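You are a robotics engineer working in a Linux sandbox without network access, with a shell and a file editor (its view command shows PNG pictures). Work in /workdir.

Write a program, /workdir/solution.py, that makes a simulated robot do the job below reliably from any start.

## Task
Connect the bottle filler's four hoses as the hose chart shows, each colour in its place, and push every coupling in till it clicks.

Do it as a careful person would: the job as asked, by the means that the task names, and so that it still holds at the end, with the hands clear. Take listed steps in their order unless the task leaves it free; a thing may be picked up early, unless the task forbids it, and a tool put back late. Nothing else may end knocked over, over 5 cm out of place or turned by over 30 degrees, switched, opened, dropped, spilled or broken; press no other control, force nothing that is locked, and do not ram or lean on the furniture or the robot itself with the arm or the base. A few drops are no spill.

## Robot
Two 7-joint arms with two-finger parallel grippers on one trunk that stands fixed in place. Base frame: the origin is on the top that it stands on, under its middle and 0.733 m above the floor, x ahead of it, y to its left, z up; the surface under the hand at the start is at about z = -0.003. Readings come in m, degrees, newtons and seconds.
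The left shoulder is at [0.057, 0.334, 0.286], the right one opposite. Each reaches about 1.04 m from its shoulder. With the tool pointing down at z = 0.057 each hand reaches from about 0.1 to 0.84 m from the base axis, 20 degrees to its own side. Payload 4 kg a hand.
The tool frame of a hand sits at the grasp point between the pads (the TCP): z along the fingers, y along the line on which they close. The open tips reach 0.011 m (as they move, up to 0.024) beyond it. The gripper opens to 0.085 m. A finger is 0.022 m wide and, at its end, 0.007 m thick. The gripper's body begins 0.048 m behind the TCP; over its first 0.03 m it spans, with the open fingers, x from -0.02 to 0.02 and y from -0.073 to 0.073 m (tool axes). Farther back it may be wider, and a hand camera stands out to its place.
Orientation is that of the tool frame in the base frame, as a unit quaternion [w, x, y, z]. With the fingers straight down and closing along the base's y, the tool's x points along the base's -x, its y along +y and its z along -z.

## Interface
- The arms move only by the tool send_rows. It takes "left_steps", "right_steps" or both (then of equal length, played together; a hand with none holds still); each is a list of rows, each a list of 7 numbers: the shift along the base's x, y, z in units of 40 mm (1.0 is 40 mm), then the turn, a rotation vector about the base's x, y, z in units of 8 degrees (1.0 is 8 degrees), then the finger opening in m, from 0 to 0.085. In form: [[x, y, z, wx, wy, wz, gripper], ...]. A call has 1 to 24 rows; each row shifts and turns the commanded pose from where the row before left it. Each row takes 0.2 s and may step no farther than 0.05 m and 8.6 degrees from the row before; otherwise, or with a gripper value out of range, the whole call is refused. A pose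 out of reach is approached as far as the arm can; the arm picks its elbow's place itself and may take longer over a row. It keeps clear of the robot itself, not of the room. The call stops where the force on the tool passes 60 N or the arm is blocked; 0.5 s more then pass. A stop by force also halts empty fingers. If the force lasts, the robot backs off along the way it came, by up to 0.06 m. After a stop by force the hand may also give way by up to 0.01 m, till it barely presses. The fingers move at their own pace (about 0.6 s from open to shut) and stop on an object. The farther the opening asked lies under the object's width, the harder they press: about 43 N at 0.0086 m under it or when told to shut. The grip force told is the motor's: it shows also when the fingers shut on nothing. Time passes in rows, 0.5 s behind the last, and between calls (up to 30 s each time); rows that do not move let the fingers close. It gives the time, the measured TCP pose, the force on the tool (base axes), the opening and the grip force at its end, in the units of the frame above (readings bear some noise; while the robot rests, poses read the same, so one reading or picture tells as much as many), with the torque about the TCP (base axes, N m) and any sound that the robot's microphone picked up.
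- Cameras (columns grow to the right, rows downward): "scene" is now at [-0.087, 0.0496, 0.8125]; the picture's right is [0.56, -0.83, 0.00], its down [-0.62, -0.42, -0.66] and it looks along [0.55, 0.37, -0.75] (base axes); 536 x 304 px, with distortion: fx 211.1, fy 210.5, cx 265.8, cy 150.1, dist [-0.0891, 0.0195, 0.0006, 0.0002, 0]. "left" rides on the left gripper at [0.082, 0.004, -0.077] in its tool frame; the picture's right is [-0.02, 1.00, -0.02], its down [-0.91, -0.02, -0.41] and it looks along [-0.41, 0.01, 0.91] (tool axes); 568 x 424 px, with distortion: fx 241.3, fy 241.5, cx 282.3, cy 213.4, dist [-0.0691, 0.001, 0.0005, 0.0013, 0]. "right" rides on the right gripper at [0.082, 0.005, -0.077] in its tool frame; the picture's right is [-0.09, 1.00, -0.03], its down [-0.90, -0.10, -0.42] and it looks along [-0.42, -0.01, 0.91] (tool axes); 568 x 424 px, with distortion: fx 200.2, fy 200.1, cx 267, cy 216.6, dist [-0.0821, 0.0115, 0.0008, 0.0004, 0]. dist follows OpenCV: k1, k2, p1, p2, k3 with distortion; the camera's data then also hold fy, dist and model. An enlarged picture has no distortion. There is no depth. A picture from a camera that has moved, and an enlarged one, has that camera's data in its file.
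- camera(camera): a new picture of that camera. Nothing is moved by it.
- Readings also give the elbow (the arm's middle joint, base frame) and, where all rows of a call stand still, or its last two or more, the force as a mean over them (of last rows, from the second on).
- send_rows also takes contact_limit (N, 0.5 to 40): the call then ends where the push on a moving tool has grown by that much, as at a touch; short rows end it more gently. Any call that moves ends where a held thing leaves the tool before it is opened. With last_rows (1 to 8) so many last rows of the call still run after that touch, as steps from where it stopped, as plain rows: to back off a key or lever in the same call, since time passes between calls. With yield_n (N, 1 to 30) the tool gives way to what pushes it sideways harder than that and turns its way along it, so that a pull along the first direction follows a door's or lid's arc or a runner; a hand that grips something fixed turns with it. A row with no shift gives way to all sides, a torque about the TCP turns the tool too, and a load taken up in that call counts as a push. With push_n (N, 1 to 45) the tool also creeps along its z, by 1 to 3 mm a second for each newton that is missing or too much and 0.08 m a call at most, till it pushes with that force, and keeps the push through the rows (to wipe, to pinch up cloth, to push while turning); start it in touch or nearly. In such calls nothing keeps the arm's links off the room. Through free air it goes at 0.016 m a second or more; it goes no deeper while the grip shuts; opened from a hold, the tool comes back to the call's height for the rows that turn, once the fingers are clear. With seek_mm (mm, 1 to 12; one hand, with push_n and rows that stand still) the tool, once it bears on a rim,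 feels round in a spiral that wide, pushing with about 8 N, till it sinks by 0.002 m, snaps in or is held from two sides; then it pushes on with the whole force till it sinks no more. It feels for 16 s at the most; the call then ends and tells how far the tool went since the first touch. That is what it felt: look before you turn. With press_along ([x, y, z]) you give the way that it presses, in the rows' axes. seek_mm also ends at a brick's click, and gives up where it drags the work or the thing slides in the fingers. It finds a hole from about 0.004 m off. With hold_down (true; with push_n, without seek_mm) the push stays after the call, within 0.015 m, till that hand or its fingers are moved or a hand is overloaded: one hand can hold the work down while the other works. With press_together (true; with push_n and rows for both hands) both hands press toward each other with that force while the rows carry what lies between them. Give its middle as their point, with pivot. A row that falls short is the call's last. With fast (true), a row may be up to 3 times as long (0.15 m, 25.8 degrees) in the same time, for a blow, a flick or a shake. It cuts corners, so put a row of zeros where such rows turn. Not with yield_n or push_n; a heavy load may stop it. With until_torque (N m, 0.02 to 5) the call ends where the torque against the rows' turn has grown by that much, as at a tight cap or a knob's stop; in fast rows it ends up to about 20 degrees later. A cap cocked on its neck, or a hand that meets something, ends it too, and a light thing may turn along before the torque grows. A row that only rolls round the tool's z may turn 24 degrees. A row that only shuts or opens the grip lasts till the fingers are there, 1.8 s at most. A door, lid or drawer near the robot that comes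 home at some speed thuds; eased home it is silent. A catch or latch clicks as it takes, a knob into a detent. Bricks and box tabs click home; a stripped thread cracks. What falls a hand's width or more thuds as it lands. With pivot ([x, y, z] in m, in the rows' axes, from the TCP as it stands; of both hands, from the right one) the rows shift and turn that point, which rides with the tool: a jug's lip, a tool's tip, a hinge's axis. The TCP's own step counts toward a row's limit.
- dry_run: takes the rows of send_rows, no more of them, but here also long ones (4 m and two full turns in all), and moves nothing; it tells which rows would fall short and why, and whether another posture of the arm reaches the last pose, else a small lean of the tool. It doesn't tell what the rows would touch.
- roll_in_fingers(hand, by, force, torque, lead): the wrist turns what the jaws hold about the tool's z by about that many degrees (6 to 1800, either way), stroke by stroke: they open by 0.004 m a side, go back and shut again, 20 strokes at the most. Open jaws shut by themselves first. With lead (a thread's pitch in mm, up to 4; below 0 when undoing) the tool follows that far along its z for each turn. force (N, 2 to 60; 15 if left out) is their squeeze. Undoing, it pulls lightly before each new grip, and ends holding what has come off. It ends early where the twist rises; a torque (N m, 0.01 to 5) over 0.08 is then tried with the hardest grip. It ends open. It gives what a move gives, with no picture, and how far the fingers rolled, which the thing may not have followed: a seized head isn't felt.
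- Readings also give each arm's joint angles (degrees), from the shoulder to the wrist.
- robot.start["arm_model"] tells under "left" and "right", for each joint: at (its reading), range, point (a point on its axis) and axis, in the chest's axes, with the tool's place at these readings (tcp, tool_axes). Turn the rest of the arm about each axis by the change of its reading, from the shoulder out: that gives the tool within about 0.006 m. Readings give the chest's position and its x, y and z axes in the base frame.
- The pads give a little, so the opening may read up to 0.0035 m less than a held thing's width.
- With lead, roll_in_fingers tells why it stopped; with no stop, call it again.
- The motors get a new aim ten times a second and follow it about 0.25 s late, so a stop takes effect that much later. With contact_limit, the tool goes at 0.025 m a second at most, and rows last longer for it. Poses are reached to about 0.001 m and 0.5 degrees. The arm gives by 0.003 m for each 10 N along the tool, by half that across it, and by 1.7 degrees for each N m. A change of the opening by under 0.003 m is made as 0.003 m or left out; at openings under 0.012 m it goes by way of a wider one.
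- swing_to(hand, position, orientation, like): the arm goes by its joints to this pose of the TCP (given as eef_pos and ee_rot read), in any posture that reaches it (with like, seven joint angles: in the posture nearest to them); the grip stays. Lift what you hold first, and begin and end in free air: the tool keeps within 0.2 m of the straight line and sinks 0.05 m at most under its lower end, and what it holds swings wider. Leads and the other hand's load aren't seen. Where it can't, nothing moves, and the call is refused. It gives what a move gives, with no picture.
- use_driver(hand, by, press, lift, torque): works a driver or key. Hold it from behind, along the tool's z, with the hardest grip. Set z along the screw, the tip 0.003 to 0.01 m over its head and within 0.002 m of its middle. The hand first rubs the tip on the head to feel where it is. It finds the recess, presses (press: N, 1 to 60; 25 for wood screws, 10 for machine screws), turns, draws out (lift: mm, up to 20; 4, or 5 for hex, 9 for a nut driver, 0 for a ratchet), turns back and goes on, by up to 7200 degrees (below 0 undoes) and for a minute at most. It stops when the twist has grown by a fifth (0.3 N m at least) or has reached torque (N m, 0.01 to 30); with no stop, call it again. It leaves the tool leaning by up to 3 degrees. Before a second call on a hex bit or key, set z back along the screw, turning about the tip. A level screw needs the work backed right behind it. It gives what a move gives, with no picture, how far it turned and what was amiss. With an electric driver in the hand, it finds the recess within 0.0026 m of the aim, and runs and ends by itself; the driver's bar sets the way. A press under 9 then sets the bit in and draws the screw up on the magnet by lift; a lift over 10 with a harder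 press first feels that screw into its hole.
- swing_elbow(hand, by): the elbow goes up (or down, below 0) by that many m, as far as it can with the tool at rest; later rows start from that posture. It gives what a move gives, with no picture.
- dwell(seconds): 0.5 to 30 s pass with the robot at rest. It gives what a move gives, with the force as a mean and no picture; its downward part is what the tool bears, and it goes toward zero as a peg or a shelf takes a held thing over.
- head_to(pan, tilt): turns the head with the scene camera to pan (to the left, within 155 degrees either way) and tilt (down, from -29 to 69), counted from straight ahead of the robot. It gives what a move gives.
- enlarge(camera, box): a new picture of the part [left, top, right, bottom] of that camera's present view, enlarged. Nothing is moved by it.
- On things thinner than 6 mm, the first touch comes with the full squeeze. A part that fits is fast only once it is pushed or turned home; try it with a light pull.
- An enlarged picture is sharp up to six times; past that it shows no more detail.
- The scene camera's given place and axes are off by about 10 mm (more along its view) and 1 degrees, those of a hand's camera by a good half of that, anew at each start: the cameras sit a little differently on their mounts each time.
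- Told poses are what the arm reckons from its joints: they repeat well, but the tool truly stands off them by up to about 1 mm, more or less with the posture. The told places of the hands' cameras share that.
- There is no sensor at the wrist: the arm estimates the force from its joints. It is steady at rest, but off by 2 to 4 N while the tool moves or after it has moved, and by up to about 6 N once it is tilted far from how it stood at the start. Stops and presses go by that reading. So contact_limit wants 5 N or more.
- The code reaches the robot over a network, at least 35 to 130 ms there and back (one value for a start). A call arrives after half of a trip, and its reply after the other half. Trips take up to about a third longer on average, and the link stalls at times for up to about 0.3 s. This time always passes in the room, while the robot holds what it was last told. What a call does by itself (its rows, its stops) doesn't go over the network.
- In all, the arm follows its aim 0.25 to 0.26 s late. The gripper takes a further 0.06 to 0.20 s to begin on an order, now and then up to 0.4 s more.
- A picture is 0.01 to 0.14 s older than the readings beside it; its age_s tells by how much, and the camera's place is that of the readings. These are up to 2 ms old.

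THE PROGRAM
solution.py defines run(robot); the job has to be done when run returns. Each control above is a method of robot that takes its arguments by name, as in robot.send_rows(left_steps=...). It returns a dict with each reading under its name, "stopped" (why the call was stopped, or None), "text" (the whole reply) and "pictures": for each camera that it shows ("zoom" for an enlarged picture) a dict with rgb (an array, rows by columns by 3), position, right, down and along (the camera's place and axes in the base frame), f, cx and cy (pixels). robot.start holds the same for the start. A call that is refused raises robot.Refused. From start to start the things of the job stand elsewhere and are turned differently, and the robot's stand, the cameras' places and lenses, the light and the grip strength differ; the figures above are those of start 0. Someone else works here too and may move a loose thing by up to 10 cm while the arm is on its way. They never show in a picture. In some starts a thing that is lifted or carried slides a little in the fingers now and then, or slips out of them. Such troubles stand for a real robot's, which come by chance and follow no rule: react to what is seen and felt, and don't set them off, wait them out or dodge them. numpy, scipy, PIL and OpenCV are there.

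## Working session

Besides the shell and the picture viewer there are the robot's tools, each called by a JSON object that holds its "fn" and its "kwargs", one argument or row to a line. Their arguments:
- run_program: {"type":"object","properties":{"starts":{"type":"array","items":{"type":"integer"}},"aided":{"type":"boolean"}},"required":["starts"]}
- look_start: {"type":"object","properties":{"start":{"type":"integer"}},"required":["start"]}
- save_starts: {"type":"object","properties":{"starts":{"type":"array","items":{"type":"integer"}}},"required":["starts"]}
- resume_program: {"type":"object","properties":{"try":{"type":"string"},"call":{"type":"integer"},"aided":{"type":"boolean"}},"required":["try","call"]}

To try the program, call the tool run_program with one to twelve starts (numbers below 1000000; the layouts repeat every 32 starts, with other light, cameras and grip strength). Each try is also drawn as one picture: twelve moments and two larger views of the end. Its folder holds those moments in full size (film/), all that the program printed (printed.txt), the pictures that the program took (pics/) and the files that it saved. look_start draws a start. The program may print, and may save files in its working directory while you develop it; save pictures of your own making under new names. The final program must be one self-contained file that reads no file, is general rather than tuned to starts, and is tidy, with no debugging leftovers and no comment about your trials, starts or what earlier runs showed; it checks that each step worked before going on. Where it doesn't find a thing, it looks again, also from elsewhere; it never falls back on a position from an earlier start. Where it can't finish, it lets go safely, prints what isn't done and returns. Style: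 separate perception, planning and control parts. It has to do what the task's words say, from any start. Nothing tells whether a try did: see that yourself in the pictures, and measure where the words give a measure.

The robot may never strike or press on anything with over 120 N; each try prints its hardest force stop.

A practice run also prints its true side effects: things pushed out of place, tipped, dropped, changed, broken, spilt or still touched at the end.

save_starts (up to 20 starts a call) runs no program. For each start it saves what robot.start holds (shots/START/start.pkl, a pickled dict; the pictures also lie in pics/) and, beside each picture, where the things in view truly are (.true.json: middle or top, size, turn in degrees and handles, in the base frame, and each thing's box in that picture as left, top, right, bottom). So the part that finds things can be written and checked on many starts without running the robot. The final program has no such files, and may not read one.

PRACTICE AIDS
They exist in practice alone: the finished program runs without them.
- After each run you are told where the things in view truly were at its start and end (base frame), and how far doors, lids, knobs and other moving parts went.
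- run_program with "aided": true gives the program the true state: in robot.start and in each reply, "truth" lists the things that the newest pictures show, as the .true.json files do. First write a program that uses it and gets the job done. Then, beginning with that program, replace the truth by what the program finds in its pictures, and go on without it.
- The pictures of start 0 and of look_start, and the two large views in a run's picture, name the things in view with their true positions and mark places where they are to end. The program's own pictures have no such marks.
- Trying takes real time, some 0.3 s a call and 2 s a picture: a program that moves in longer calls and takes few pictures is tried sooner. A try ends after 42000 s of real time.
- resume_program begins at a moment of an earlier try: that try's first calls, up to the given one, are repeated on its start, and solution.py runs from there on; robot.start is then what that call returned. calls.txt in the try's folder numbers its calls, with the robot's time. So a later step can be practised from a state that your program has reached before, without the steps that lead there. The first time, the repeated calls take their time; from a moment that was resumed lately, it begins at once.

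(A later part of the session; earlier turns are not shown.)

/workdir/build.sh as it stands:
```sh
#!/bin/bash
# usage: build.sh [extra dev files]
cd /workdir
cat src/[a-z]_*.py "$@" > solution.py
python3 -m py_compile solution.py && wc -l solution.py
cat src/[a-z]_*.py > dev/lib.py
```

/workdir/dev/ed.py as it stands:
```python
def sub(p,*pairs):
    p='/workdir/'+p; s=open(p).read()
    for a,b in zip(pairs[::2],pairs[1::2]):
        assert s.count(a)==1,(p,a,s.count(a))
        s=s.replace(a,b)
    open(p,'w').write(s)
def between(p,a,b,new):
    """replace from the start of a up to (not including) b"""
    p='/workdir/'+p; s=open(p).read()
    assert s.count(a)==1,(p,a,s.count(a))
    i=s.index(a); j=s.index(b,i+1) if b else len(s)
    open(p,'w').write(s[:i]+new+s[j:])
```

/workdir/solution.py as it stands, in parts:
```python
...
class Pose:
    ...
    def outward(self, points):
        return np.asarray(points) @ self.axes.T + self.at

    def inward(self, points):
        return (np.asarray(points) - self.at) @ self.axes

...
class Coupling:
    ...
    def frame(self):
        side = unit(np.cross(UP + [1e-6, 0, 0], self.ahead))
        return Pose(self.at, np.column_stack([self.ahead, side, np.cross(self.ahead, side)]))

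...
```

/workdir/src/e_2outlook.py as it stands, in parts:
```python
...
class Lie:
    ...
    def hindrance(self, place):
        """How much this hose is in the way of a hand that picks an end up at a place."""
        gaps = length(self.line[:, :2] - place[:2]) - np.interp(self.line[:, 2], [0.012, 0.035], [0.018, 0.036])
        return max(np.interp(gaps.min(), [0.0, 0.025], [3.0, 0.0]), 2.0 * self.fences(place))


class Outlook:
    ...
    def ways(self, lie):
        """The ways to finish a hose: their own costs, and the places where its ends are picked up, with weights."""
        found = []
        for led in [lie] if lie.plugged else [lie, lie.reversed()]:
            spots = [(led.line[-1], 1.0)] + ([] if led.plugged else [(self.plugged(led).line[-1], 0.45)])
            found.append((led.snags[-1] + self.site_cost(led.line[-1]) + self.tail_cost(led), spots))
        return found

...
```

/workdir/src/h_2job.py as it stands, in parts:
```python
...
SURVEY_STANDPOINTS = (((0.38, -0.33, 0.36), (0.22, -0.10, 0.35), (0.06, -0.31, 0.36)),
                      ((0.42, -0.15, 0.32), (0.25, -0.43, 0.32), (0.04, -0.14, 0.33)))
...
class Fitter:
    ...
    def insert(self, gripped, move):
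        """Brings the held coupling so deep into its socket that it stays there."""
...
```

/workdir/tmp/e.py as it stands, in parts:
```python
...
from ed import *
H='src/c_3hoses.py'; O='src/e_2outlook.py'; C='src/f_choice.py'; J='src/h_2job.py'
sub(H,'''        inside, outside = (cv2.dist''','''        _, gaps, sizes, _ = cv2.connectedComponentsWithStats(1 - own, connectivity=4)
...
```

```bash
cd /workdir && sed -n 960,1440p solution.py
```

```text
    def __init__(self, row, chart, lies, stacked):
        self.chart, self.lies, self.stacked = chart, {lie.colour: lie for lie in lies}, stacked
        self.sockets = row.frame.inward(row.sockets)

    # ---- how moves leave a hose

    def sockets_for(self, lie):
        """The sockets of a hose's head and tail; each end takes its own side, which makes a plain loop."""
        low, high = (socket for socket, due in enumerate(self.chart) if due == lie.colour)
        if lie.plugged:
            leads_up = lie.line[0, 0] < self.sockets[[low, high], 0].mean()
        else:
            leads_up = lie.line[-1, 0] > lie.line[-12, 0]
        return (high, low) if leads_up else (low, high)

    def trail(self, colour, anchor, other, bend):
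        """A hose that runs from one socket in an arc toward the side of its other one."""
        ways = np.arange(0, HOSE_SPAN, LINE_STEP)
        angles = np.radians(bend) * np.sign(other - anchor) * (1 - (1 - ways / HOSE_SPAN) ** 2)
        places = self.sockets[anchor, :2] + LINE_STEP * np.column_stack([np.sin(angles), -np.cos(angles)]).cumsum(0)
        return Lie(colour, np.column_stack([places, np.interp(ways, [0.06, 0.27], [0.05, 0.005])]), 1)

    def plugged(self, lie):
        """A hose once its head is in."""
        head, tail = self.sockets_for(lie)
        first, last = self.sockets[[head, tail], 0]
        if not lie.plugged:
            bearing = np.degrees(np.arctan2(np.sign(last - first) * (lie.line[0, 0] - first), -lie.line[0, 1]))
            return self.trail(lie.colour, head, tail, np.clip(1.5 * bearing - 20, 50, 110))
        angles, depth = np.linspace(0, np.pi, 60), 0.195 - 0.25 * abs(last - first)
        return Lie(lie.colour, np.column_stack([first + (last - first) * (1 - np.cos(angles)) / 2,
                                                -depth * np.sin(angles), 0.05 - 0.025 * np.sin(angles)]), 2)

    @staticmethod
    def drawn(lie, goal):
        """A loose hose once its head has been drawn to a place on the bench; it follows like a rod."""
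        tail, span = lie.line[0, :2], max(length(lie.line[-1] - lie.line[0]), HOSE_SPAN - 0.02)
        for head in np.linspace(lie.line[-1, :2], goal, 6):
            tail = head - span * unit(head - tail)
        return Lie(lie.colour, evenly(np.array([[*goal, 0.005], [*tail, 0.005]]), LINE_STEP)[::-1])

    def rearrangements(self, lie):
        """Other ways in which a hose can be laid by its head, each with its risk."""
        if lie.plugged:
            head, tail = self.sockets_for(lie)
            others = [self.trail(lie.colour, tail, head, bend) for bend in range(48, 105, 7)]
        else:
            others = [self.drawn(lie, goal) for goal in itertools.product(np.arange(-0.06, 0.55, 0.04),
                                                                          np.arange(-0.26, -0.07, 0.045))]
        for other in others:
            travel, tail = length(other.line[-1] - lie.line[-1]), other.line[0]
            pushed = max((lie.line[0] - tail) @ unit(other.line[-1] - tail), 0)
            astray = length(tail[:2] - np.clip(tail[:2], [-0.06, -0.25], [0.52, -0.03])) * (pushed > 0.02)
            if travel > 0.05:
                yield other, 1.5 * travel + 8 * pushed + 100 * astray + 0.4 * self.burden(lie)

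    # ---- the trouble with them

    def lies_on(self, upper, lower, moved=None):
        was_above, was_below = (pair in self.stacked for pair in itertools.permutations((upper.colour, lower.colour)))
        if moved not in (upper, lower):
            return was_above
        return (was_above or (upper is moved and not was_below)) and upper.crosses(lower)

    @staticmethod
    def weight(upper):
        """Cost of lifting a hose from under this one, which may be threaded into its loop or swept off the bench."""
        return 2.5 + 4.0 * (not upper.plugged and upper.line[:, 1].min() < 0.025 - BENCH_DEPTH)

    def burden(self, lie):
        return sum(self.weight(upper) for upper in self.lies.values() if upper.plugged < 2 and self.lies_on(upper, lie))

    def tangle_cost(self, lie):
        """Cost of lifting a head out of a loop, which winds the two hoses round each other."""
        return 1.5 * sum(other.fences(lie.line[-1]) for other in self.lies.values())

    @staticmethod
    def site_cost(place):
        """How hard an end is to pick up close to the housings or far out."""
        return np.interp(place[1], [-0.075, -0.045], [0, 3]) + 60 * max(abs(place[0] - 0.24) - 0.3, 0)

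    def reach_cost(self, lie):
        """The rough cost of picking a hose's head up as things lie now."""
        return self.site_cost(lie.line[-1]) + sum(other.hindrance(lie.line[-1]) for other in self.lies.values()
                                                  if other.colour != lie.colour)

    def tail_cost(self, lie):
        """Cost of a loose hose's tail hanging behind the housings, or ending far out once the head is in."""
        if lie.plugged:
            return 0.0
        rest = self.trail(lie.colour, *self.sockets_for(lie), 70).line[-1, 0]
        return 45 * max(abs(rest - 0.25) - 0.21, 0) + 100 * max(lie.line[:, 1].max(), 0)

    @lru_cache(maxsize=64)
    def ways(self, lie):
        """The ways to finish a hose: their own costs, and the places where its ends are picked up, with weights."""
        found = []
        for led in [lie] if lie.plugged else [lie, lie.reversed()]:
            spots = [(led.line[-1], 1.0)] + ([] if led.plugged else [(self.plugged(led).line[-1], 0.45)])
            found.append((led.snags[-1] + self.site_cost(led.line[-1]) + self.tail_cost(led), spots))
        return found

    @lru_cache(maxsize=64)
    def finished(self, lie):
        return lie if lie.plugged == 2 else self.finished(self.plugged(lie))

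    @lru_cache(maxsize=256)
    def clashes(self, lie, other):
        """For each way to finish a hose, how much another hose hinders it."""
        return np.array([sum(weight * other.hindrance(place) for place, weight in spots) for _, spots in self.ways(lie)])

    def trouble(self, moved=None):
        """The cost of finishing all hoses in the best order, with one of them moved."""
        lies = [moved if moved and moved.colour == colour else lie for colour, lie in self.lies.items()]
        waiting = [lie for lie in lies if lie.plugged < 2]
        burdens = {(upper, lower): self.weight(upper) * (2 - lower.plugged) * self.lies_on(upper, lower, moved)
                   for upper, lower in itertools.permutations(waiting, 2)}

        @lru_cache(maxsize=None)
        def least(left):
            return min((cost(lie, left) + least(left - {lie}) for lie in left), default=0.0)

        def cost(lie, left):
            hindered = sum(self.clashes(lie, other) + burdens[other, lie] if other in left
                           else self.clashes(lie, self.finished(other)) for other in lies if other is not lie)
            return np.min(np.array([own for own, _ in self.ways(lie)]) + hindered)

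        return least(frozenset(waiting))


# ======================================================================================
# Planning: grips and routes
# ======================================================================================

HOVER = 0.055
STAGING_GAP = STEM_LENGTH + 0.022
RELEASE_OPENING = 0.025
CATCH_GAP = 0.004
TWIST = 9
RAKE_DEPTH = 0.095


def holding(at, ahead, tilt, roll, sink, back=0.002):
    """The tool pose whose pads cross a barrel's axis `sink` beyond the TCP and `back` behind its middle."""
    axes = tool_axes(ahead, tilt, roll)
    return Pose(at - back * ahead - sink * axes[:, 2], axes)


def pressing(tilt, coupling, roll):
    """A steep hold from behind, in which the wrist can bear a hard push."""
    return holding(coupling.at, coupling.ahead, tilt, roll, 0.013, 0.009)


def bringing(held, goal, roll):
    """The tool pose that brings a held coupling, given in the tool's frame, to a goal."""
    axes = tool_axes(goal.ahead, np.degrees(np.arctan2(held.ahead[2], -held.ahead[0])), roll)
    return Pose(goal.at - axes @ held.at, axes)


def leaving(row, roll):
    """The way out for open fingers round a coupling in its socket."""
    return unit(turn(row.inward, roll) @ UP - 0.3 * row.inward)


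@dataclass
class Grip:
    pose: Pose
    above: np.ndarray
    opening: float
    tilt: float = 0.0
    roll: float = 0.0
    sink: float = 0.0
    cost: float = 0.0

    def raised(self, by):
        return self.pose.shifted(self.above * by)

    def descent(self):
        return [self.raised(by) for by in (HOVER, 0.035, 0.02, 0.008, 0.0)]


@dataclass
class Move:
    """One thing to do: plug a coupling in, press it home, shift it, drag it by its hose or rake it out."""
    kind: str
    coupling: Coupling
    entry: Pose
    grip: Grip
    route: list
    cost: float
    socket: int = -1
    roll: float = 0.0
    twist: float = 0.0

    @property
    def poses(self):
        return [self.entry, self.grip.raised(HOVER), self.grip.pose, *self.route]


class Motions:
    """Works out single moves: the grip, the route and how risky they are."""

    def __init__(self, kinematics, row, space):
        self.kinematics, self.row, self.space = kinematics, row, space

    def move(self, kind, coupling, grip, route, cost, **seating):
        return Move(kind, coupling, self.kinematics.over(grip.raised(HOVER)), grip, route, cost, **seating)

    @lru_cache(maxsize=128)
    def grips(self, coupling, least_contact, radius=BARREL_RADIUS):
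        """The best grips, of different tilts, on a coupling's barrel or on a piece of hose of that radius."""
        row, space = self.row, self.space
        width = 2 * radius * row.scale
        _, into, up = row.frame.inward(coupling.at)
        floor = row.frame.at[2] if up > width / 2 - 0.004 else -1.0
        others = (space.owners != coupling.colour) | (~space.lying & (length(space.points - coupling.at) > 0.16))
        found = []
        for tilt, roll, slack in itertools.product((42, 32, 25, 17, 8), range(-21, 22, 7), (0.011, 0.006)):
            opening = round(width + slack, 3)
            pose = holding(coupling.at, coupling.ahead, tilt, roll, 0.0)
            if pose.axes[2, 2] > -0.3:
                continue
            tips = pose.outward(lattice([-0.011, -opening / 2 - 0.007, tip_reach(width)],
                                        [0.011, opening / 2 + 0.007, tip_reach(width)]))
            sink = max((floor + 0.0004 - tips[:, 2].min()) / -pose.axes[2, 2], 0.015)
            contact = 0.010 + min((tip_reach(width) - sink) / np.sin(np.radians(tilt)), 0.011)
            pose = holding(coupling.at, coupling.ahead, tilt, roll, sink)
            grip = Grip(pose, unit(UP - tool_axes(coupling.ahead, 0, roll)[:, 2] * 2), opening, tilt, roll, sink)
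            camera_height = pose.outward(lattice(*PALM_BOXES[-1]))[:, 2].min() - row.frame.at[2]
            clearance = space.clearance([grip.raised(HOVER), pose], opening)
            if contact < least_contact or camera_height < 0.015 or clearance < 0.002:
                continue
            between_pads = [[-0.011, -opening / 2, 0.0], [0.011, opening / 2, tip_reach(width)]]
            lying, raised = space.intrusion(grip.descent(), opening, others, [between_pads])
            grip.cost = (0.02 * abs(tilt - 26) + 0.025 * abs(roll) + 0.2 * (slack < 0.01)
                         + 100 * max(0.008 - clearance, 0) + 700 * lying + 250 * raised)
            found.append(grip)
        rooms = self.kinematics.room([grip.pose for grip in found]) if found else []
        found = sorted((grip for grip, room in zip(found, rooms) if room > 3), key=lambda grip: -grip.cost)
        return sorted({grip.tilt: grip for grip in found}.values(), key=lambda grip: grip.cost)[:3]

    def routes(self, coupling, grip, goal, goal_roll, heights, tethered):
        """Ways to carry a coupling to a goal without turning it through the hand's dead sector."""
        frame = self.row.frame
        first, last = frame.inward(coupling.at), frame.inward(goal.at)
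        facing = heading_of(self.row.inward)
        begin, end = (wrap(heading_of(way) - facing) for way in (coupling.ahead, goal.ahead))
        for height, lead in itertools.product(heights, (1.0, 2.0)):
            route = []
            for share in np.linspace(0, 1, 9):
                early, turned = 1 - (1 - share) ** 1.5, 1 - (1 - share) ** lead
                place = first + (last - first) * [share, early if tethered else share, 0]
                ahead = direction(facing + begin + (end - begin) * turned, pitch_of(coupling.ahead) * (1 - early))
                route.append(holding(frame.outward([*place[:2], max(height, first[2])]), ahead, grip.tilt,
                                     grip.roll + (goal_roll - grip.roll) * turned, grip.sink))
            yield route + [holding(goal.at, goal.ahead, grip.tilt, goal_roll, grip.sink)], 8 * (height - heights[0])

    def carry(self, kind, coupling, grip, goal, roll, heights, onward=(), tethered=False):
        """The cheapest move that brings a gripped coupling to a goal, or None."""
        others = self.space.owners != coupling.colour
        load = [[-0.028, -0.009, 0.0], [0.03, 0.009, 0.03]]
        best = None
        for route, cost in self.routes(coupling, grip, goal, roll, heights, tethered):
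            move = self.move(kind, coupling, grip, route, grip.cost + cost, roll=roll)
            room = self.kinematics.posture([*move.poses, *onward])[1]
            if room < 2 or self.space.clearance([move.entry, *route], 0.017) < 0.002:
                continue
            way_out = [] if onward else [route[-1].shifted(UP * rise) for rise in (0.0, 0.025, 0.05)]
            raised = self.space.intrusion(route[1:-1] + way_out, 0.017, others, [load])[1]
            move.cost += 0.08 * max(14 - room, 0) + (80 if onward else 200) * raised
            if best is None or move.cost < best.cost - 0.05:
                best = move
        return best

    def rolls_at(self, socket, hold):
        """Rolls about a socket's axis in which the hand can push a coupling home, best first.

        Each comes with its cost before it and, after it, the twist for which there is the most room.
        """
        costs = {}
        for roll in range(-42 - TWIST, 25 + TWIST, 3):
            poses = [hold(seated(self.row, socket, "", gap), roll) for gap in (0.02, CATCH_GAP, -0.003)]
            room = self.kinematics.posture(poses)[1]
            clearance = self.space.clearance(poses[1:2], RELEASE_OPENING)
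            costs[roll] = (0.012 * abs(roll) + 0.06 * max(14 - room, 0) + 400 * max(0.001 - clearance, 0)
                           + 100 * (room < 1 or clearance < -0.004))
        return sorted((costs[roll], roll, TWIST if costs[roll + TWIST] < costs[roll - TWIST] else -TWIST)
                      for roll in range(-42, 25, 6) if costs[roll] < 100)

    def plug(self, hose, socket):
        """Brings a hose's head to a socket."""
        row, moves = self.row, []
        goal, heights = seated(row, socket, hose.colour, STAGING_GAP), (row.height, row.height + 0.035)
        for grip in self.grips(hose.head, 0.011):
            def hold(there, roll, grip=grip):
                return holding(there.at, there.ahead, grip.tilt, roll, grip.sink)

            for cost, roll, twist in self.rolls_at(socket, hold)[:3]:
                move = self.carry("plug", hose.head, grip, goal, roll, heights,
                                  [hold(seated(row, socket, hose.colour), roll)], hose.plugged)
                if move:
                    moves.append(replace(move, socket=socket, twist=twist, cost=move.cost + cost))
                    break
        return cheapest(moves)

    def press(self, coupling, socket):
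        """Takes hold of a coupling that is in its socket but has not clicked."""
        ways = [(cost + 0.05 * (48 - tilt), tilt, roll, twist) for tilt in (48, 41, 34)
                for cost, roll, twist in self.rolls_at(socket, partial(pressing, tilt))]
        if not ways:
            return None
        cost, tilt, roll, twist = min(ways)
        grip = Grip(pressing(tilt, coupling, roll), leaving(self.row, roll), RELEASE_OPENING, tilt, roll)
        return self.move("press", coupling, grip, [], cost, socket=socket, roll=roll, twist=twist)

    def shift(self, hose, line):
        """Lays a hose along a line, holding it by its head."""
        goal = Coupling(hose.colour, line[-2] + 0.013 * UP, unit((line[-1] - line[-3]) * [1, 1, 0]))
        grips = self.grips(hose.head, 0.011) if hose.head.seen else []
        return cheapest(self.carry("shift", hose.head, grip, goal, grip.roll, (0.03, 0.06)) for grip in grips)

    @lru_cache(maxsize=8)
    def handles(self, hose):
        """The best holds on the hose behind a head: how many points back, the piece of hose and the grip."""
        own, found = self.space.points[self.space.owners == hose.colour], []
        for back, sense in itertools.product(range(11, min(len(hose.line) - 3, 45), 6), (1, -1)):
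            piece = Coupling(hose.colour, hose.line[-back], sense * unit(hose.line[2 - back] - hose.line[-2 - back]))
            if length(own - piece.at).min() < 0.004:
                found += [(back, piece, replace(grip, cost=grip.cost + 7 * LINE_STEP * back))
                          for grip in self.grips(piece, 0.008, HOSE_RADIUS)[:2]]
        return sorted(found, key=lambda handle: handle[-1].cost)[:6]

    def drag(self, hose, line):
        """Draws a hose onto a line, holding a piece of it that lies in the open."""
        moves = []
        for back, piece, grip in self.handles(hose):
            at, ahead = line[-1 - back], unit((line[1 - back] - line[-3 - back]) * [1, 1, 0])
            sense = np.sign(piece.ahead @ (hose.line[2 - back] - piece.at))
            goal = Coupling(hose.colour, np.array([*at[:2], max(at[2], piece.at[2]) + 0.008]), sense * ahead)
            # The end beyond the hand lags behind, so a short drag does nothing.
            if length(line[-1] - hose.head.at) > 0.04 + 0.4 * LINE_STEP * back:
                moves.append(self.carry("drag", piece, grip, goal, grip.roll, (0.03, 0.05)))
        return cheapest(replace(move, coupling=hose.head) for move in filter(None, moves))

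    def rake(self, hose):
        """Draws a head away from the housings with shut finger tips set down behind its hose."""
        row, space, coupling = self.row, self.space, hose.head
        stroke = RAKE_DEPTH + row.frame.inward(coupling.at)[1]
        own = (space.owners == coupling.colour) & space.lying & ((space.points - coupling.at) @ coupling.ahead < 0)
        if not own.any():
            return None
        reach, best = length(space.points[own] - coupling.at), None
        for behind, gap, (tilt, lean), side in itertools.product(
                (0.03, 0.05, 0.07, 0.1), (0.02, 0.014), ((0, 32), (0, 42), (15, 36), (28, 40)), (1, -1)):
            spot = space.points[own][np.argmin(np.abs(reach - behind))]
            axes = tool_axes(side * row.along, tilt, side * lean)
            pose = Pose(spot + gap * row.inward - tip_reach(0) * axes[:, 2], axes)
            pose = pose.shifted(UP * (row.frame.at[2] + 0.0003 - pose.outward(hand_points(0.0))[:, 2].min()))
            grip = Grip(pose, unit(UP - 0.05 * row.inward), 0.0)
            route = [pose.shifted(-row.inward * (gap + stroke) * share) for share in (0.25, 0.5, 0.75, 1.0)]
            move = self.move("rake", coupling, grip, route, 8 * behind + 0.01 * tilt + 0.2 * (gap < 0.02))
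            if (best and move.cost >= best.cost) or space.clearance(move.poses, 0.0) < 0.001:
                continue
            room = self.kinematics.posture(move.poses)[1]
            landing = space.intrusion(grip.descent(), 0.0, space.lying)[0]
            lying, raised = space.intrusion([pose, *route], 0.0, space.owners != coupling.colour)
            move.cost += 0.08 * max(14 - room, 0) + 700 * landing + 200 * min(lying, 0.008) + 120 * raised
            if room > 2 and (best is None or move.cost < best.cost):
                best = move
        return best


def cheapest(moves):
    return min(filter(None, moves), key=lambda move: move.cost, default=None)


# ======================================================================================
# Planning: the next move
# ======================================================================================

@dataclass
class Progress:
    """The sockets that hold a coupling, those where it has clicked, all moves made and the failed ones."""
    filled: set
    clicked: set
    moves: list
    setbacks: list

    def grudge(self, kind, coupling):
        """Extra cost of a move that has failed at this place, or that rearranges a hose yet again."""
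        failures = sum(old.kind == kind and length(old.coupling.at - coupling.at) < 0.03 for old in self.setbacks)
        repeats = sum(0.5 + 0.5 * (old.kind == kind) for old in self.moves
                      if old.socket < 0 and old.coupling.colour == coupling.colour)
        return 2.0 * failures + repeats * (kind not in ("plug", "press"))


class Planner:
    """Weighs the moves that are open now, each by its own risk and by the trouble that it leaves."""

    EXTRA_MOVE = {"rake": 1.0, "shift": 1.5, "drag": 1.7}

    def __init__(self, kinematics, row, chart, survey, progress):
        self.row, self.chart, self.progress = row, chart, progress
        self.motions = Motions(kinematics, row, Space(row, survey, progress.filled))
        hoses = survey.hoses([seated(row, socket, chart[socket]) for socket in progress.filled])
        lies = [Lie(hose.colour, row.frame.inward(hose.line), hose.plugged) for hose in hoses]
        self.outlook = Outlook(row, chart, lies, survey.stacked(hoses))
        # Each loose end, as the head of its hose.
        self.heads = [(hose, lie) for hose, lie in zip(hoses, lies) if hose.plugged < 2]
        self.heads += [(hose.reversed(), lie.reversed()) for hose, lie in self.heads if not hose.plugged]

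    def moves(self):
        """The moves that have been worked out, best first."""
        moves = self.plugs() + self.presses()
        for least_cost, plan in sorted(self.helps(), key=lambda pair: pair[0]):
            if any(move.cost <= least_cost for move in moves):
                break
            moves += [replace(move, cost=move.cost + least_cost) for move in filter(None, [plan()])]
        return sorted(moves, key=lambda move: move.cost)

    def plugs(self):
        """A move for each end that can be plugged in; notes in the outlook where that is harder than it seems."""
        outlook, found, snags = self.outlook, [], {}
        for hose, lie in self.heads:
            move = hose.head.seen and self.motions.plug(hose, outlook.sockets_for(lie)[0])
            risk = move.cost + outlook.tangle_cost(lie) + self.progress.grudge("plug", hose.head) if move else 6.0
            snags[hose.colour] = (max(risk - outlook.reach_cost(lie), 0), *snags.get(hose.colour, ()))
            if move:
                found.append((move, risk + outlook.burden(lie) + outlook.tail_cost(lie) + 0.3 * (not lie.plugged), lie))
        for colour, pair in snags.items():
            outlook.lies[colour].snags = pair
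        return [replace(move, cost=cost + outlook.trouble(outlook.plugged(lie))) for move, cost, lie in found]

    def presses(self):
        moves = [self.motions.press(seated(self.row, socket, self.chart[socket], CATCH_GAP), socket)
                 for socket in self.progress.filled - self.progress.clicked]
        return [replace(move, cost=self.outlook.trouble() - 3 + self.progress.grudge("press", move.coupling))
                for move in filter(None, moves)]

    def helps(self):
        """Moves that make the rest easier: the least that each can cost, and the call that works it out."""
        outlook, motions = self.outlook, self.motions
        for hose, lie in self.heads:
            extra = {kind: cost + self.progress.grudge(kind, hose.head) for kind, cost in self.EXTRA_MOVE.items()}
            extra["shift"] += 2 * outlook.tangle_cost(lie)
            into = lie.line[-1, 1]
            if into > 0.02 - RAKE_DEPTH:
                bowed = lie.line - np.linspace(0, 1, len(lie.line))[:, None] ** 2 * [0, into + RAKE_DEPTH + 0.015, 0]
                yield extra["rake"] + outlook.trouble(Lie(lie.colour, bowed, lie.plugged)), partial(motions.rake, hose)
            chosen = []
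            for cost, other in sorted(((risk + outlook.trouble(other), other)
                                       for other, risk in outlook.rearrangements(lie)), key=lambda pair: pair[0]):
                if len(chosen) < 4 and all(length(other.line[-1] - head) > 0.05 for head in chosen):
                    chosen.append(other.line[-1])
                    for kind in ("shift", "drag"):
                        yield extra[kind] + cost, partial(getattr(motions, kind), hose, self.row.frame.outward(other.line))


# ======================================================================================
# Control
# ======================================================================================

class Hand:
    """One arm with its gripper and camera."""

    ROW_SHIFT, ROW_TURN, MOST_ROWS = 0.04, 8.0, 24
    OPEN = 0.085

    def __init__(self, robot, side):
        self.robot, self.side = robot, side
        self.kinematics = Kinematics(side, robot.start)
        self.opening = self.OPEN
        self.clicks = 0
        self.reading = robot.start
        self.lens = robot.start["pictures"][side]
        self.camera_error, self.joint_errors = small_motion(np.zeros(6)), np.zeros(7)
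        self.told_mount = self.pose.inverse().carry(camera_pose(self.lens))
        corners = np.array([(0, 0), np.shape(self.lens["rgb"])[1::-1]])
        self.field = np.clip((corners - [self.lens["cx"], self.lens["cy"]]) / self.lens["f"],
                             [-1.2, -0.9], [1.2, 0.9])
```

```bash
cd /workdir && sed -n 1440,1926p solution.py
```

```text
                             [-1.2, -0.9], [1.2, 0.9])

    @property
    def mount(self):
        return self.told_mount.carry(self.camera_error)

    @property
    def twists(self):
        return self.kinematics.twists(self.joints)

    @property
    def arm_error(self):
        return small_motion(self.joint_errors @ self.twists)

    @property
    def pose(self):
        w, x, y, z = self.reading[f"{self.side}_ee_rot"]
        return self.arm_error.carry(Pose(np.array(self.reading[f"{self.side}_eef_pos"], float),
                                         Rotation.from_quat([x, y, z, w]).as_matrix()))

    @property
    def other_hand(self):
        return np.array(self.reading["left_eef_pos" if self.side == "right" else "right_eef_pos"], float)

    @property
    def width(self):
        return self.reading[f"{self.side}_width"]

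    @property
    def joints(self):
        return np.array(self.reading[f"{self.side}_joint angles"])

    @property
    def force(self):
        return np.array(self.reading.get(f"{self.side}_mean force", self.reading[f"{self.side}_force"]))

    def _note(self, reply):
        self.reading = reply
        self.clicks += any(sound in str(reply.get("heard")) for sound in ("snap", "click"))
        self.clicks -= "pop" in str(reply.get("heard"))
        return not reply["stopped"]

    def _rows(self, poses, step, swing):
        rows, last = [], self.pose
        for pose in poses:
            shift, spin = pose.at - last.at, turn_between(last.axes, pose.axes)
            count = max(1, int(np.ceil(max(length(shift) / step, length(spin) / swing))))
            row = np.concatenate([shift / self.ROW_SHIFT, spin / self.ROW_TURN]) / count
            rows += [row.tolist() + [self.opening]] * count
            last = pose
        return rows

    def _still(self, count):
        return [[0.0] * 6 + [self.opening]] * count

    def _send(self, rows, **options):
        return self.robot.send_rows(**{f"{self.side}_steps": rows}, **options)

    def can_follow(self, poses):
        """Whether the arm, from its present posture, reaches these poses one after another."""
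        reply = self.robot.dry_run(**{f"{self.side}_steps": self._rows(poses, 4.0, 180.0)})
        return "fall short" not in reply["text"]

    def follow(self, poses, step=0.04, swing=8.0, settle=1, **options):
        """Goes straight from pose to pose; tells whether nothing stopped the arm."""
        rows = self._rows(poses, step, swing) + self._still(settle)
        for first in range(0, len(rows), self.MOST_ROWS):
            if not self._note(self._send(rows[first:first + self.MOST_ROWS], **options)):
                return False
        return True

    def swing(self, pose, joints):
        x, y, z, w = Rotation.from_matrix(pose.axes).as_quat().tolist()
        try:
            return self._note(self.robot.swing_to(hand=self.side, position=pose.at.tolist(),
                                                  orientation=[w, x, y, z], like=joints.tolist()))
        except self.robot.Refused:
            return False

    def raise_elbow(self):
        try:
            return self._note(self.robot.swing_elbow(hand=self.side, by=0.15))
        except self.robot.Refused:
            return False

    def travel(self, pose, onward=()):
        """Goes through free air to a pose, in a posture that suits the poses after it."""
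        joints, room = self.kinematics.posture([pose, *onward])
        if room > 0 and self.swing(pose, joints):
            return self.follow([pose])
        return self.can_follow([pose]) and self.follow([pose], settle=2)

    def touch(self, pose):
        """Goes gently toward a pose until it meets something; tells how far short it ended."""
        self.follow([pose], step=0.004, contact_limit=8)
        return length(self.pose.at - pose.at)

    def set_fingers(self, opening):
        self.opening = opening
        return self._note(self._send(self._still(2)))

    def push(self, way, force, pivot, twist):
        """Presses along a way, twisting to and fro about it so that a seal slides in."""
        out, back = ([0.0] * 3 + (way * share * twist / self.ROW_TURN).tolist() + [self.opening]
                     for share in (1 / 3, -1 / 3))
        rows = self._still(2) + 2 * (3 * [out] + 3 * [back]) + self._still(3)
        return self._note(self._send(rows, push_n=force, press_along=way.tolist(),
                                     pivot=(pivot - self.pose.at).tolist()))

    def ease_off(self, way):
        """Takes a push back without drawing away."""
        return self._note(self._send(self._still(6), push_n=1, press_along=way.tolist()))

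    def seek(self, way, force):
        """Feels for a hole along a way and presses into it."""
        return self._note(self._send(self._still(3), push_n=force, press_along=way.tolist(), seek_mm=7))

    def come_to_rest(self):
        for _ in range(6):
            before = self.pose
            self._note(self.robot.dwell(seconds=0.5))
            if length(self.pose.at - before.at) < 0.0004 and length(turn_between(before.axes, self.pose.axes)) < 0.2:
                return

    def look(self, points, focal=520.0):
        """A view, enlarged to about this focal length, of the part that holds these points."""
        self.come_to_rest()
        lens = self.lens
        size, centre = np.array(np.shape(lens["rgb"])[1::-1]), np.array([lens["cx"], lens["cy"]])
        k1, k2 = lens.get("dist", (0.0, 0.0))[:2]
        local = self.pose.carry(self.mount).inward(points)
        slopes = local[:, :2] / np.maximum(local[:, 2:], 0.01)
        low = np.clip(slopes.min(0), 1.1 * self.field[0], self.field[1] - 0.2)
        high = np.clip(slopes.max(0), low + 0.2, 1.1 * self.field[1])
        counts = np.maximum(np.ceil((high - low) * focal / size - 0.2), 1).astype(int)
        span = (high - low) / counts
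        tiles = []
        for place in np.ndindex(*counts):
            part = lattice(low + span * place - 0.01, low + span * place + span + 0.01, 3)
            square = (part ** 2).sum(1, keepdims=True)
            pixels = part * (1 + k1 * square + k2 * square ** 2) * lens["f"] + centre
            first = np.clip(pixels.min(0), 0, size - 30)
            box = [int(edge) for edge in (*first, *np.clip(pixels.max(0) + 1, first + 30, size))]
            tiles.append(self.robot.enlarge(camera=self.side, box=box)["pictures"]["zoom"])
        view = View.stitched(tiles, low, high, focal).corrected(self.arm_error, self.camera_error)
        view.clear[view.silhouette(self.pose.outward(lattice(low - 0.002, high + 0.002))
                                   for low, high in finger_boxes(self.width))] = 0
        return view


# ======================================================================================
# The job: getting to know the filler
# ======================================================================================

class CannotFinish(Exception):
    """Raised where the job cannot go on."""


# Widely turned looks at the sockets: the place along the row that is looked at, the camera's
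# standpoint in the row's frame, and the tool's heading, tilt and roll.
SOCKET_LOOKS = ((0.25, (0.25, -0.25, 0.28), 85, 25, -10), (0.06, (0.17, -0.20, 0.24), 120, 30, 0),
                (0.08, (0.00, -0.18, 0.25), 90, 15, -20), (0.14, (0.02, -0.20, 0.24), 50, 35, 0),
                (0.38, (0.27, -0.20, 0.23), 45, 35, 0), (0.43, (0.36, -0.19, 0.22), 80, 25, -30),
                (0.30, (0.28, -0.22, 0.21), 90, 40, -10), (0.20, (0.28, -0.20, 0.24), 130, 25, -10))
CHART_STANDPOINTS = ((0.24, -0.22, 0.28), (0.15, -0.15, 0.30), (0.30, -0.28, 0.25))


def park(hand, side_place):
    """Takes a hand up and back, out of the other one's way, with its elbow kept in and off the wall."""
    hand.raise_elbow()
    start = hand.pose
    if not hand.follow([Pose(np.array([0.30, side_place, 0.50]), start.axes)], step=0.02):
        hand.follow([start], step=0.02)


def search_row(hand):
    """Looks across the bench from one place after another until the sockets show."""
    near = hand.pose.at[1] + 0.05
    for x, y in ((0.55, 0.0), (0.5, -0.1), (0.5, 0.08), (0.42, -0.03), (0.6, -0.2)):
        if hand.travel(Pose(np.array([x, near + y, 0.31]), tool_axes(direction(90), 25))):
            region = lattice([0.15, near + y + 0.08, 0.03], [1.0, near + y + 0.45, 0.08], 3)
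            row = find_row(hand.look(region, 600))
            if row:
                return row
    raise CannotFinish("the filler's sockets were not found")


def measure_row(hand, row):
    """Measures every socket from several sides, which also calibrates the hand's camera."""
    sightings = []
    for count, (place, standpoint, heading, tilt, roll) in enumerate(SOCKET_LOOKS * 2, 1):
        repeated = count > len(SOCKET_LOOKS)
        axes = row.frame.axes @ tool_axes(direction(heading), tilt, roll)
        eye = row.frame.outward(standpoint) + repeated * 0.03 * (row.along - row.inward)
        if not hand.travel(Pose(eye - axes @ hand.mount.at, axes)):
            continue
        half = 0.3 if count % len(SOCKET_LOOKS) == 1 else 0.14
        view = hand.look(row.frame.outward(lattice([place - half, -0.02, 0.02], [place + half, 0.02, 0.09])))
        as_told = view.corrected(hand.arm_error.inverse(), hand.camera_error.inverse())
        for number, socket in enumerate(row.sockets):
            pixel = spot_socket(view, socket, row.along, 0.022)
            if pixel is not None:
                sightings.append((as_told, hand.twists, number, pixel))
        if not sightings:
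            continue
        row, hand.camera_error, hand.joint_errors, miss = calibrate(row, sightings)
        times_seen = np.bincount([number for _, _, number, _ in sightings], minlength=len(row.sockets))
        if count >= len(SOCKET_LOOKS) and times_seen.min() >= 2 and miss < 0.0006:
            return row
    raise CannotFinish("the sockets could not be measured")


def study_chart(hand, row):
    patch = chart_patch(row)
    for standpoint in CHART_STANDPOINTS:
        if hand.travel(viewpoint(hand, row, standpoint, patch)):
            reading = read_chart(hand.look(patch), row)
            if reading:
                return reading
    raise CannotFinish("the hose chart could not be read")


def prepare(robot):
    """Gives the hand that is to work, the measured sockets and the colour due in each."""
    left, right = Hand(robot, "left"), Hand(robot, "right")
    park(left, left.pose.at[1] + 0.08)
    hand, row = right, search_row(right)
    if row.sockets[:, 1].mean() > 0.28:
        park(right, right.kinematics.shoulder[1])
        hand = left
    row = measure_row(hand, row)
    return hand, row, study_chart(hand, row)


# ======================================================================================
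# The job: connecting the hoses
# ======================================================================================

# Sets of camera standpoints in the row's frame; the next set is taken where one shows too little.
SURVEY_STANDPOINTS = (((0.38, -0.33, 0.36), (0.22, -0.10, 0.35), (0.06, -0.31, 0.36)),
                      ((0.42, -0.15, 0.32), (0.25, -0.43, 0.32), (0.04, -0.14, 0.33)))
MOST_MOVES = 40
ENTERING_FORCE = 16
FIRST_FORCES, PRESSING_FORCES = (20, 24, 28, 32), (24, 29, 34, 39, 45)


class Fitter:
    """Carries out single moves and checks each of their steps."""

    def __init__(self, hand, row, palette):
        self.hand, self.row, self.palette = hand, row, palette
        self.clicks_before = hand.clicks

    def has_clicked(self):
        return self.hand.clicks > self.clicks_before

    def close_sight(self, coupling):
        view = self.hand.look(coupling.frame.outward(lattice([-0.035, -0.022, -0.018], [0.035, 0.022, 0.018])), 700)
        return Sight(view, self.palette.masks(view), coupling.colour)

    def confirm(self, expected):
        """A lying coupling's exact place, seen from just above it; None if it isn't there any more."""
        found, match = fit_coupling(expected, [self.close_sight(expected)], self.row.scale,
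                                    (0.005, 0.005, 0.0003, 1.0, 10.0))
        return found if match > 0.6 and length(found.at - expected.at) < 0.007 else None

    def check_hold(self, held):
        """The held coupling in the tool's frame, after any small slip; None if it has slipped far."""
        pose, above = self.hand.pose, np.cross(held.ahead, [0, 1, 0])
        rise = nose_rise(held.placed(pose), pose.axes @ above, self.close_sight(held.placed(pose)), self.row.scale)
        if rise is None or abs(rise) > 0.007:
            return None
        return replace(held, at=held.at + above * (rise - np.clip(rise, -0.0006, 0.0006)))

    def holds_barrel(self):
        return -0.003 < self.hand.width - 2 * BARREL_RADIUS * self.row.scale < 0.002

    def gap(self, held, socket):
        return (seated(self.row, socket, held.colour).at - self.hand.pose.outward(held.at)) @ self.row.inward

    def approach(self, move):
        hand = self.hand
        hand.opening = move.grip.opening
        return (hand.travel(move.entry, move.poses[1:]) and hand.can_follow(move.poses[1:])
                and hand.follow([move.grip.raised(HOVER)], step=0.03))

    def descend(self, grip):
        return self.hand.follow([grip.raised(0.02)], step=0.015) and self.hand.touch(grip.pose) < 0.003

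    def rise(self, above=UP):
        """Goes up into free air, well off the filler."""
        hand = self.hand
        clear = hand.pose.shifted(above * 0.045)
        high = hand.kinematics.over(clear)
        if not hand.follow([clear], step=0.015, settle=0):
            hand.follow([clear], step=0.008, settle=0)
        back = high.shifted(0.04 * UP - self.row.inward * max(self.row.frame.inward(high.at)[1] + 0.12, 0))
        hand.follow([high, back] if hand.can_follow([high, back]) else [high], settle=0)

    def let_go(self, above=UP):
        self.hand.set_fingers(max(RELEASE_OPENING, self.hand.opening))
        self.rise(above)

    def pick_up(self, move):
        """Takes the move's coupling; gives it in the tool's frame, or None with the hand withdrawn."""
        hand, expected = self.hand, move.coupling
        found = self.approach(move) and self.confirm(expected)
        if found:
            grip = replace(move.grip, pose=found.frame.carry(expected.frame.inverse()).carry(move.grip.pose))
            if self.descend(grip):
                held = found.placed(hand.pose.inverse())
                if hand.set_fingers(0.0) and self.holds_barrel():
                    return Coupling(held.colour, held.at * [1, 0, 1], unit(held.ahead * [1, 0, 1]))
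        self.let_go(move.grip.above)
        return None

    def carry(self, route):
        return self.hand.follow(route, step=0.016, swing=6.0) and self.holds_barrel()

    def lay_down(self):
        hand = self.hand
        lowest = hand.pose.outward(hand_points(0.017))[:, 2].min()
        hand.touch(hand.pose.shifted(UP * (self.row.frame.at[2] + 0.002 - lowest)))
        self.let_go()

    def push_home(self, move, forces):
        """Pushes harder and harder until the coupling clicks."""
        hand, row = self.hand, self.row
        for force in forces:
            if self.has_clicked() or not hand.push(row.inward, force, row.sockets[move.socket], move.twist):
                break

    def insert(self, gripped, move):
        """Brings the held coupling so deep into its socket that it stays there."""
        hand, row = self.hand, self.row
        for _ in range(2):
            held = self.check_hold(gripped)
            if held is None:
                return False
            for gap in (0.012, 0.003):
                goal = seated(row, move.socket, held.colour, STEM_LENGTH * row.scale + gap)
                hand.follow([bringing(held, goal, move.roll)], step=0.008)
            self.clicks_before = hand.clicks
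            hand.seek(row.inward, ENTERING_FORCE)
            if self.gap(held, move.socket) < 0.85 * STEM_LENGTH * row.scale:
                self.push_home(move, FIRST_FORCES)
            hand.ease_off(row.inward)
            if self.has_clicked() or self.gap(held, move.socket) < 2 * CATCH_GAP:
                return True
            if not self.carry([hand.pose.shifted(-0.015 * row.inward), move.route[-1]]):
                return False
        return False

    def put_back(self, move):
        """Takes whatever is still in the fingers back along the route and lays it down."""
        hand = self.hand
        if hand.width < 0.0015:
            self.let_go()
            return
        reached = np.argmin([length(pose.at - hand.pose.at) for pose in move.route])
        self.carry(move.route[reached::-1])
        self.lay_down()

    def plug(self, move):
        held = self.pick_up(move)
        if held is None:
            return False
        if self.carry(move.route) and self.insert(held, move):
            self.let_go(leaving(self.row, move.roll))
            return True
        self.put_back(move)
        return False

    def press(self, move):
        hand = self.hand
        if self.approach(move) and self.descend(move.grip) and hand.set_fingers(0.0) and self.holds_barrel():
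            self.push_home(move, PRESSING_FORCES)
            hand.ease_off(self.row.inward)
        self.let_go(move.grip.above)
        return self.has_clicked()

    def shift(self, move):
        if self.pick_up(move) is None:
            return False
        carried = self.carry(move.route)
        self.lay_down()
        return carried

    def drag(self, move):
        hand = self.hand
        held = self.approach(move) and self.descend(move.grip) and hand.set_fingers(0.0) and hand.width > 0.0015
        drawn = held and hand.follow(move.route, step=0.012, swing=6.0, contact_limit=18)
        self.let_go()
        return drawn

    def rake(self, move):
        done = self.approach(move) and self.descend(move.grip) and self.hand.follow(move.route, step=0.01)
        self.rise()
        return done

    def perform(self, move):
        """Makes a move of any kind; the hand ends empty and in free air, whether or not it worked."""
        try:
            return getattr(self, move.kind)(move)
        except self.hand.robot.Refused:
            self.let_go()
            return False


class Job:
    """Looks at the bench and makes the best move, until every coupling has clicked."""

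    def __init__(self, hand, row, chart):
        self.hand, self.row, self.chart = hand, row, chart
        self.palette = None
        self.progress = Progress(set(), set(), [], [])

    def survey(self, standpoints):
        hand, row = self.hand, self.row
        region = row.frame.outward([*lattice([-0.12, -0.36, 0.01], [0.63, 0.0, 0.03], 5),
                                    *lattice([-0.02, -0.04, 0.04], [0.52, 0.0, 0.075], 3)])
        views = [hand.look(region, 480) for standpoint in standpoints
                 if hand.travel(viewpoint(hand, row, standpoint, region))]
        if len(views) < 2:
            return None
        self.palette = self.palette or bench_palette(views, row)
        return Survey(views, self.palette, row)

    def review(self, survey):
        """Puts right what is noted of each socket where the pictures show otherwise."""
        progress = self.progress
        for socket, colour in enumerate(self.chart):
            if all(move.socket != socket for move in progress.moves):
                continue
            gap = survey.seat_gap(socket, colour)
            if survey.is_empty(socket):
                progress.filled.discard(socket)
                progress.clicked.discard(socket)
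            elif gap is not None and gap < 2 * CATCH_GAP:
                progress.filled.add(socket)
                # A coupling that sits flush after being pressed twice is home, even if its click went unheard.
                presses = sum(move.kind == "press" and move.socket == socket for move in progress.setbacks)
                if gap < CATCH_GAP / 2 and presses >= 2:
                    progress.clicked.add(socket)
                elif gap > 0.6 * CATCH_GAP and self.hand.clicks < len(progress.clicked):
                    progress.clicked.discard(socket)

    def perform(self, move):
        fitter, progress = Fitter(self.hand, self.row, self.palette), self.progress
        progress.moves.append(move)
        if not fitter.perform(move):
            progress.setbacks.append(move)
        elif move.socket >= 0:
            progress.filled.add(move.socket)
            if fitter.has_clicked():
                progress.clicked.add(move.socket)

    def connect(self):
        vain_looks = 0
        while vain_looks <= len(SURVEY_STANDPOINTS):
            survey = self.survey(SURVEY_STANDPOINTS[(vain_looks + len(self.progress.setbacks)) % len(SURVEY_STANDPOINTS)])
            vain_looks += 1
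            if survey is None:
                continue
            self.review(survey)
            if not self.unfinished():
                return
            if len(self.progress.moves) >= MOST_MOVES:
                raise CannotFinish("too many moves have failed")
            for move in Planner(self.hand.kinematics, self.row, self.chart, survey, self.progress).moves()[:1]:
                self.perform(move)
                vain_looks = 0
        raise CannotFinish("no loose coupling can be taken")

    def unfinished(self):
        return [f"{self.chart[socket]} hose in {name}" for socket, name in enumerate(SOCKET_NAMES)
                if socket not in self.progress.clicked]


def run(robot):
    job = None
    try:
        job = Job(*prepare(robot))
        job.connect()
        print("All four hoses are connected, and every coupling has clicked.")
    except (CannotFinish, robot.Refused) as reason:
        print(f"Stopped: {reason}. Not done: {', '.join(job.unfinished()) if job else 'all hoses'}.")
```

```bash
cd /workdir && python - <<'E'
import sys; sys.path.insert(0,'dev')
from ed import sub
sub('src/e_3moves.py',"        _, into, up = row.frame.inward(coupling.at)\n        floor = row.frame.at[2] if up > width / 2 - 0.004 else -1.0",
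 "        over_bench = row.frame.inward(coupling.at)[2] > width / 2 - 0.004\n        floor = row.frame.at[2] if over_bench else -1.0")
sub('src/e_2outlook.py',"        return np.array([sum(weight * other.hindrance(place) for place, weight in spots) for _, spots in self.ways(lie)])",
 "        return np.array([sum(weight * other.hindrance(place) for place, weight in spots)\n                         for _, spots in self.ways(lie)])")
sub('src/f_choice.py',"""                    for kind in ("shift", "drag"):
                        yield extra[kind] + cost, partial(getattr(motions, kind), hose, self.row.frame.outward(other.line))""",
"""                    line = self.row.frame.outward(other.line)
                    yield extra["shift"] + cost, partial(motions.shift, hose, line)
                    yield extra["drag"] + cost, partial(motions.drag, hose, line)""")
sub('src/h_2job.py',"""            survey = self.survey(SURVEY_STANDPOINTS[(vain_looks + len(self.progress.setbacks)) % len(SURVEY_STANDPOINTS)])
""","""            changes = vain_looks + len(self.progress.setbacks)
            survey = self.survey(SURVEY_STANDPOINTS[changes % len(SURVEY_STANDPOINTS)])
""")
E
./build.sh && wc -l solution.py && awk 'length>120{print FNR": "length}' solution.py; python -m pyflakes solution.py 2>&1 | head; python -c "import solution"; grep -n "truth\|open(\|np.save\|imwrite" solution.py
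```

```text
1929 solution.py
1929 solution.py
python3.13: No module named pyflakes
```

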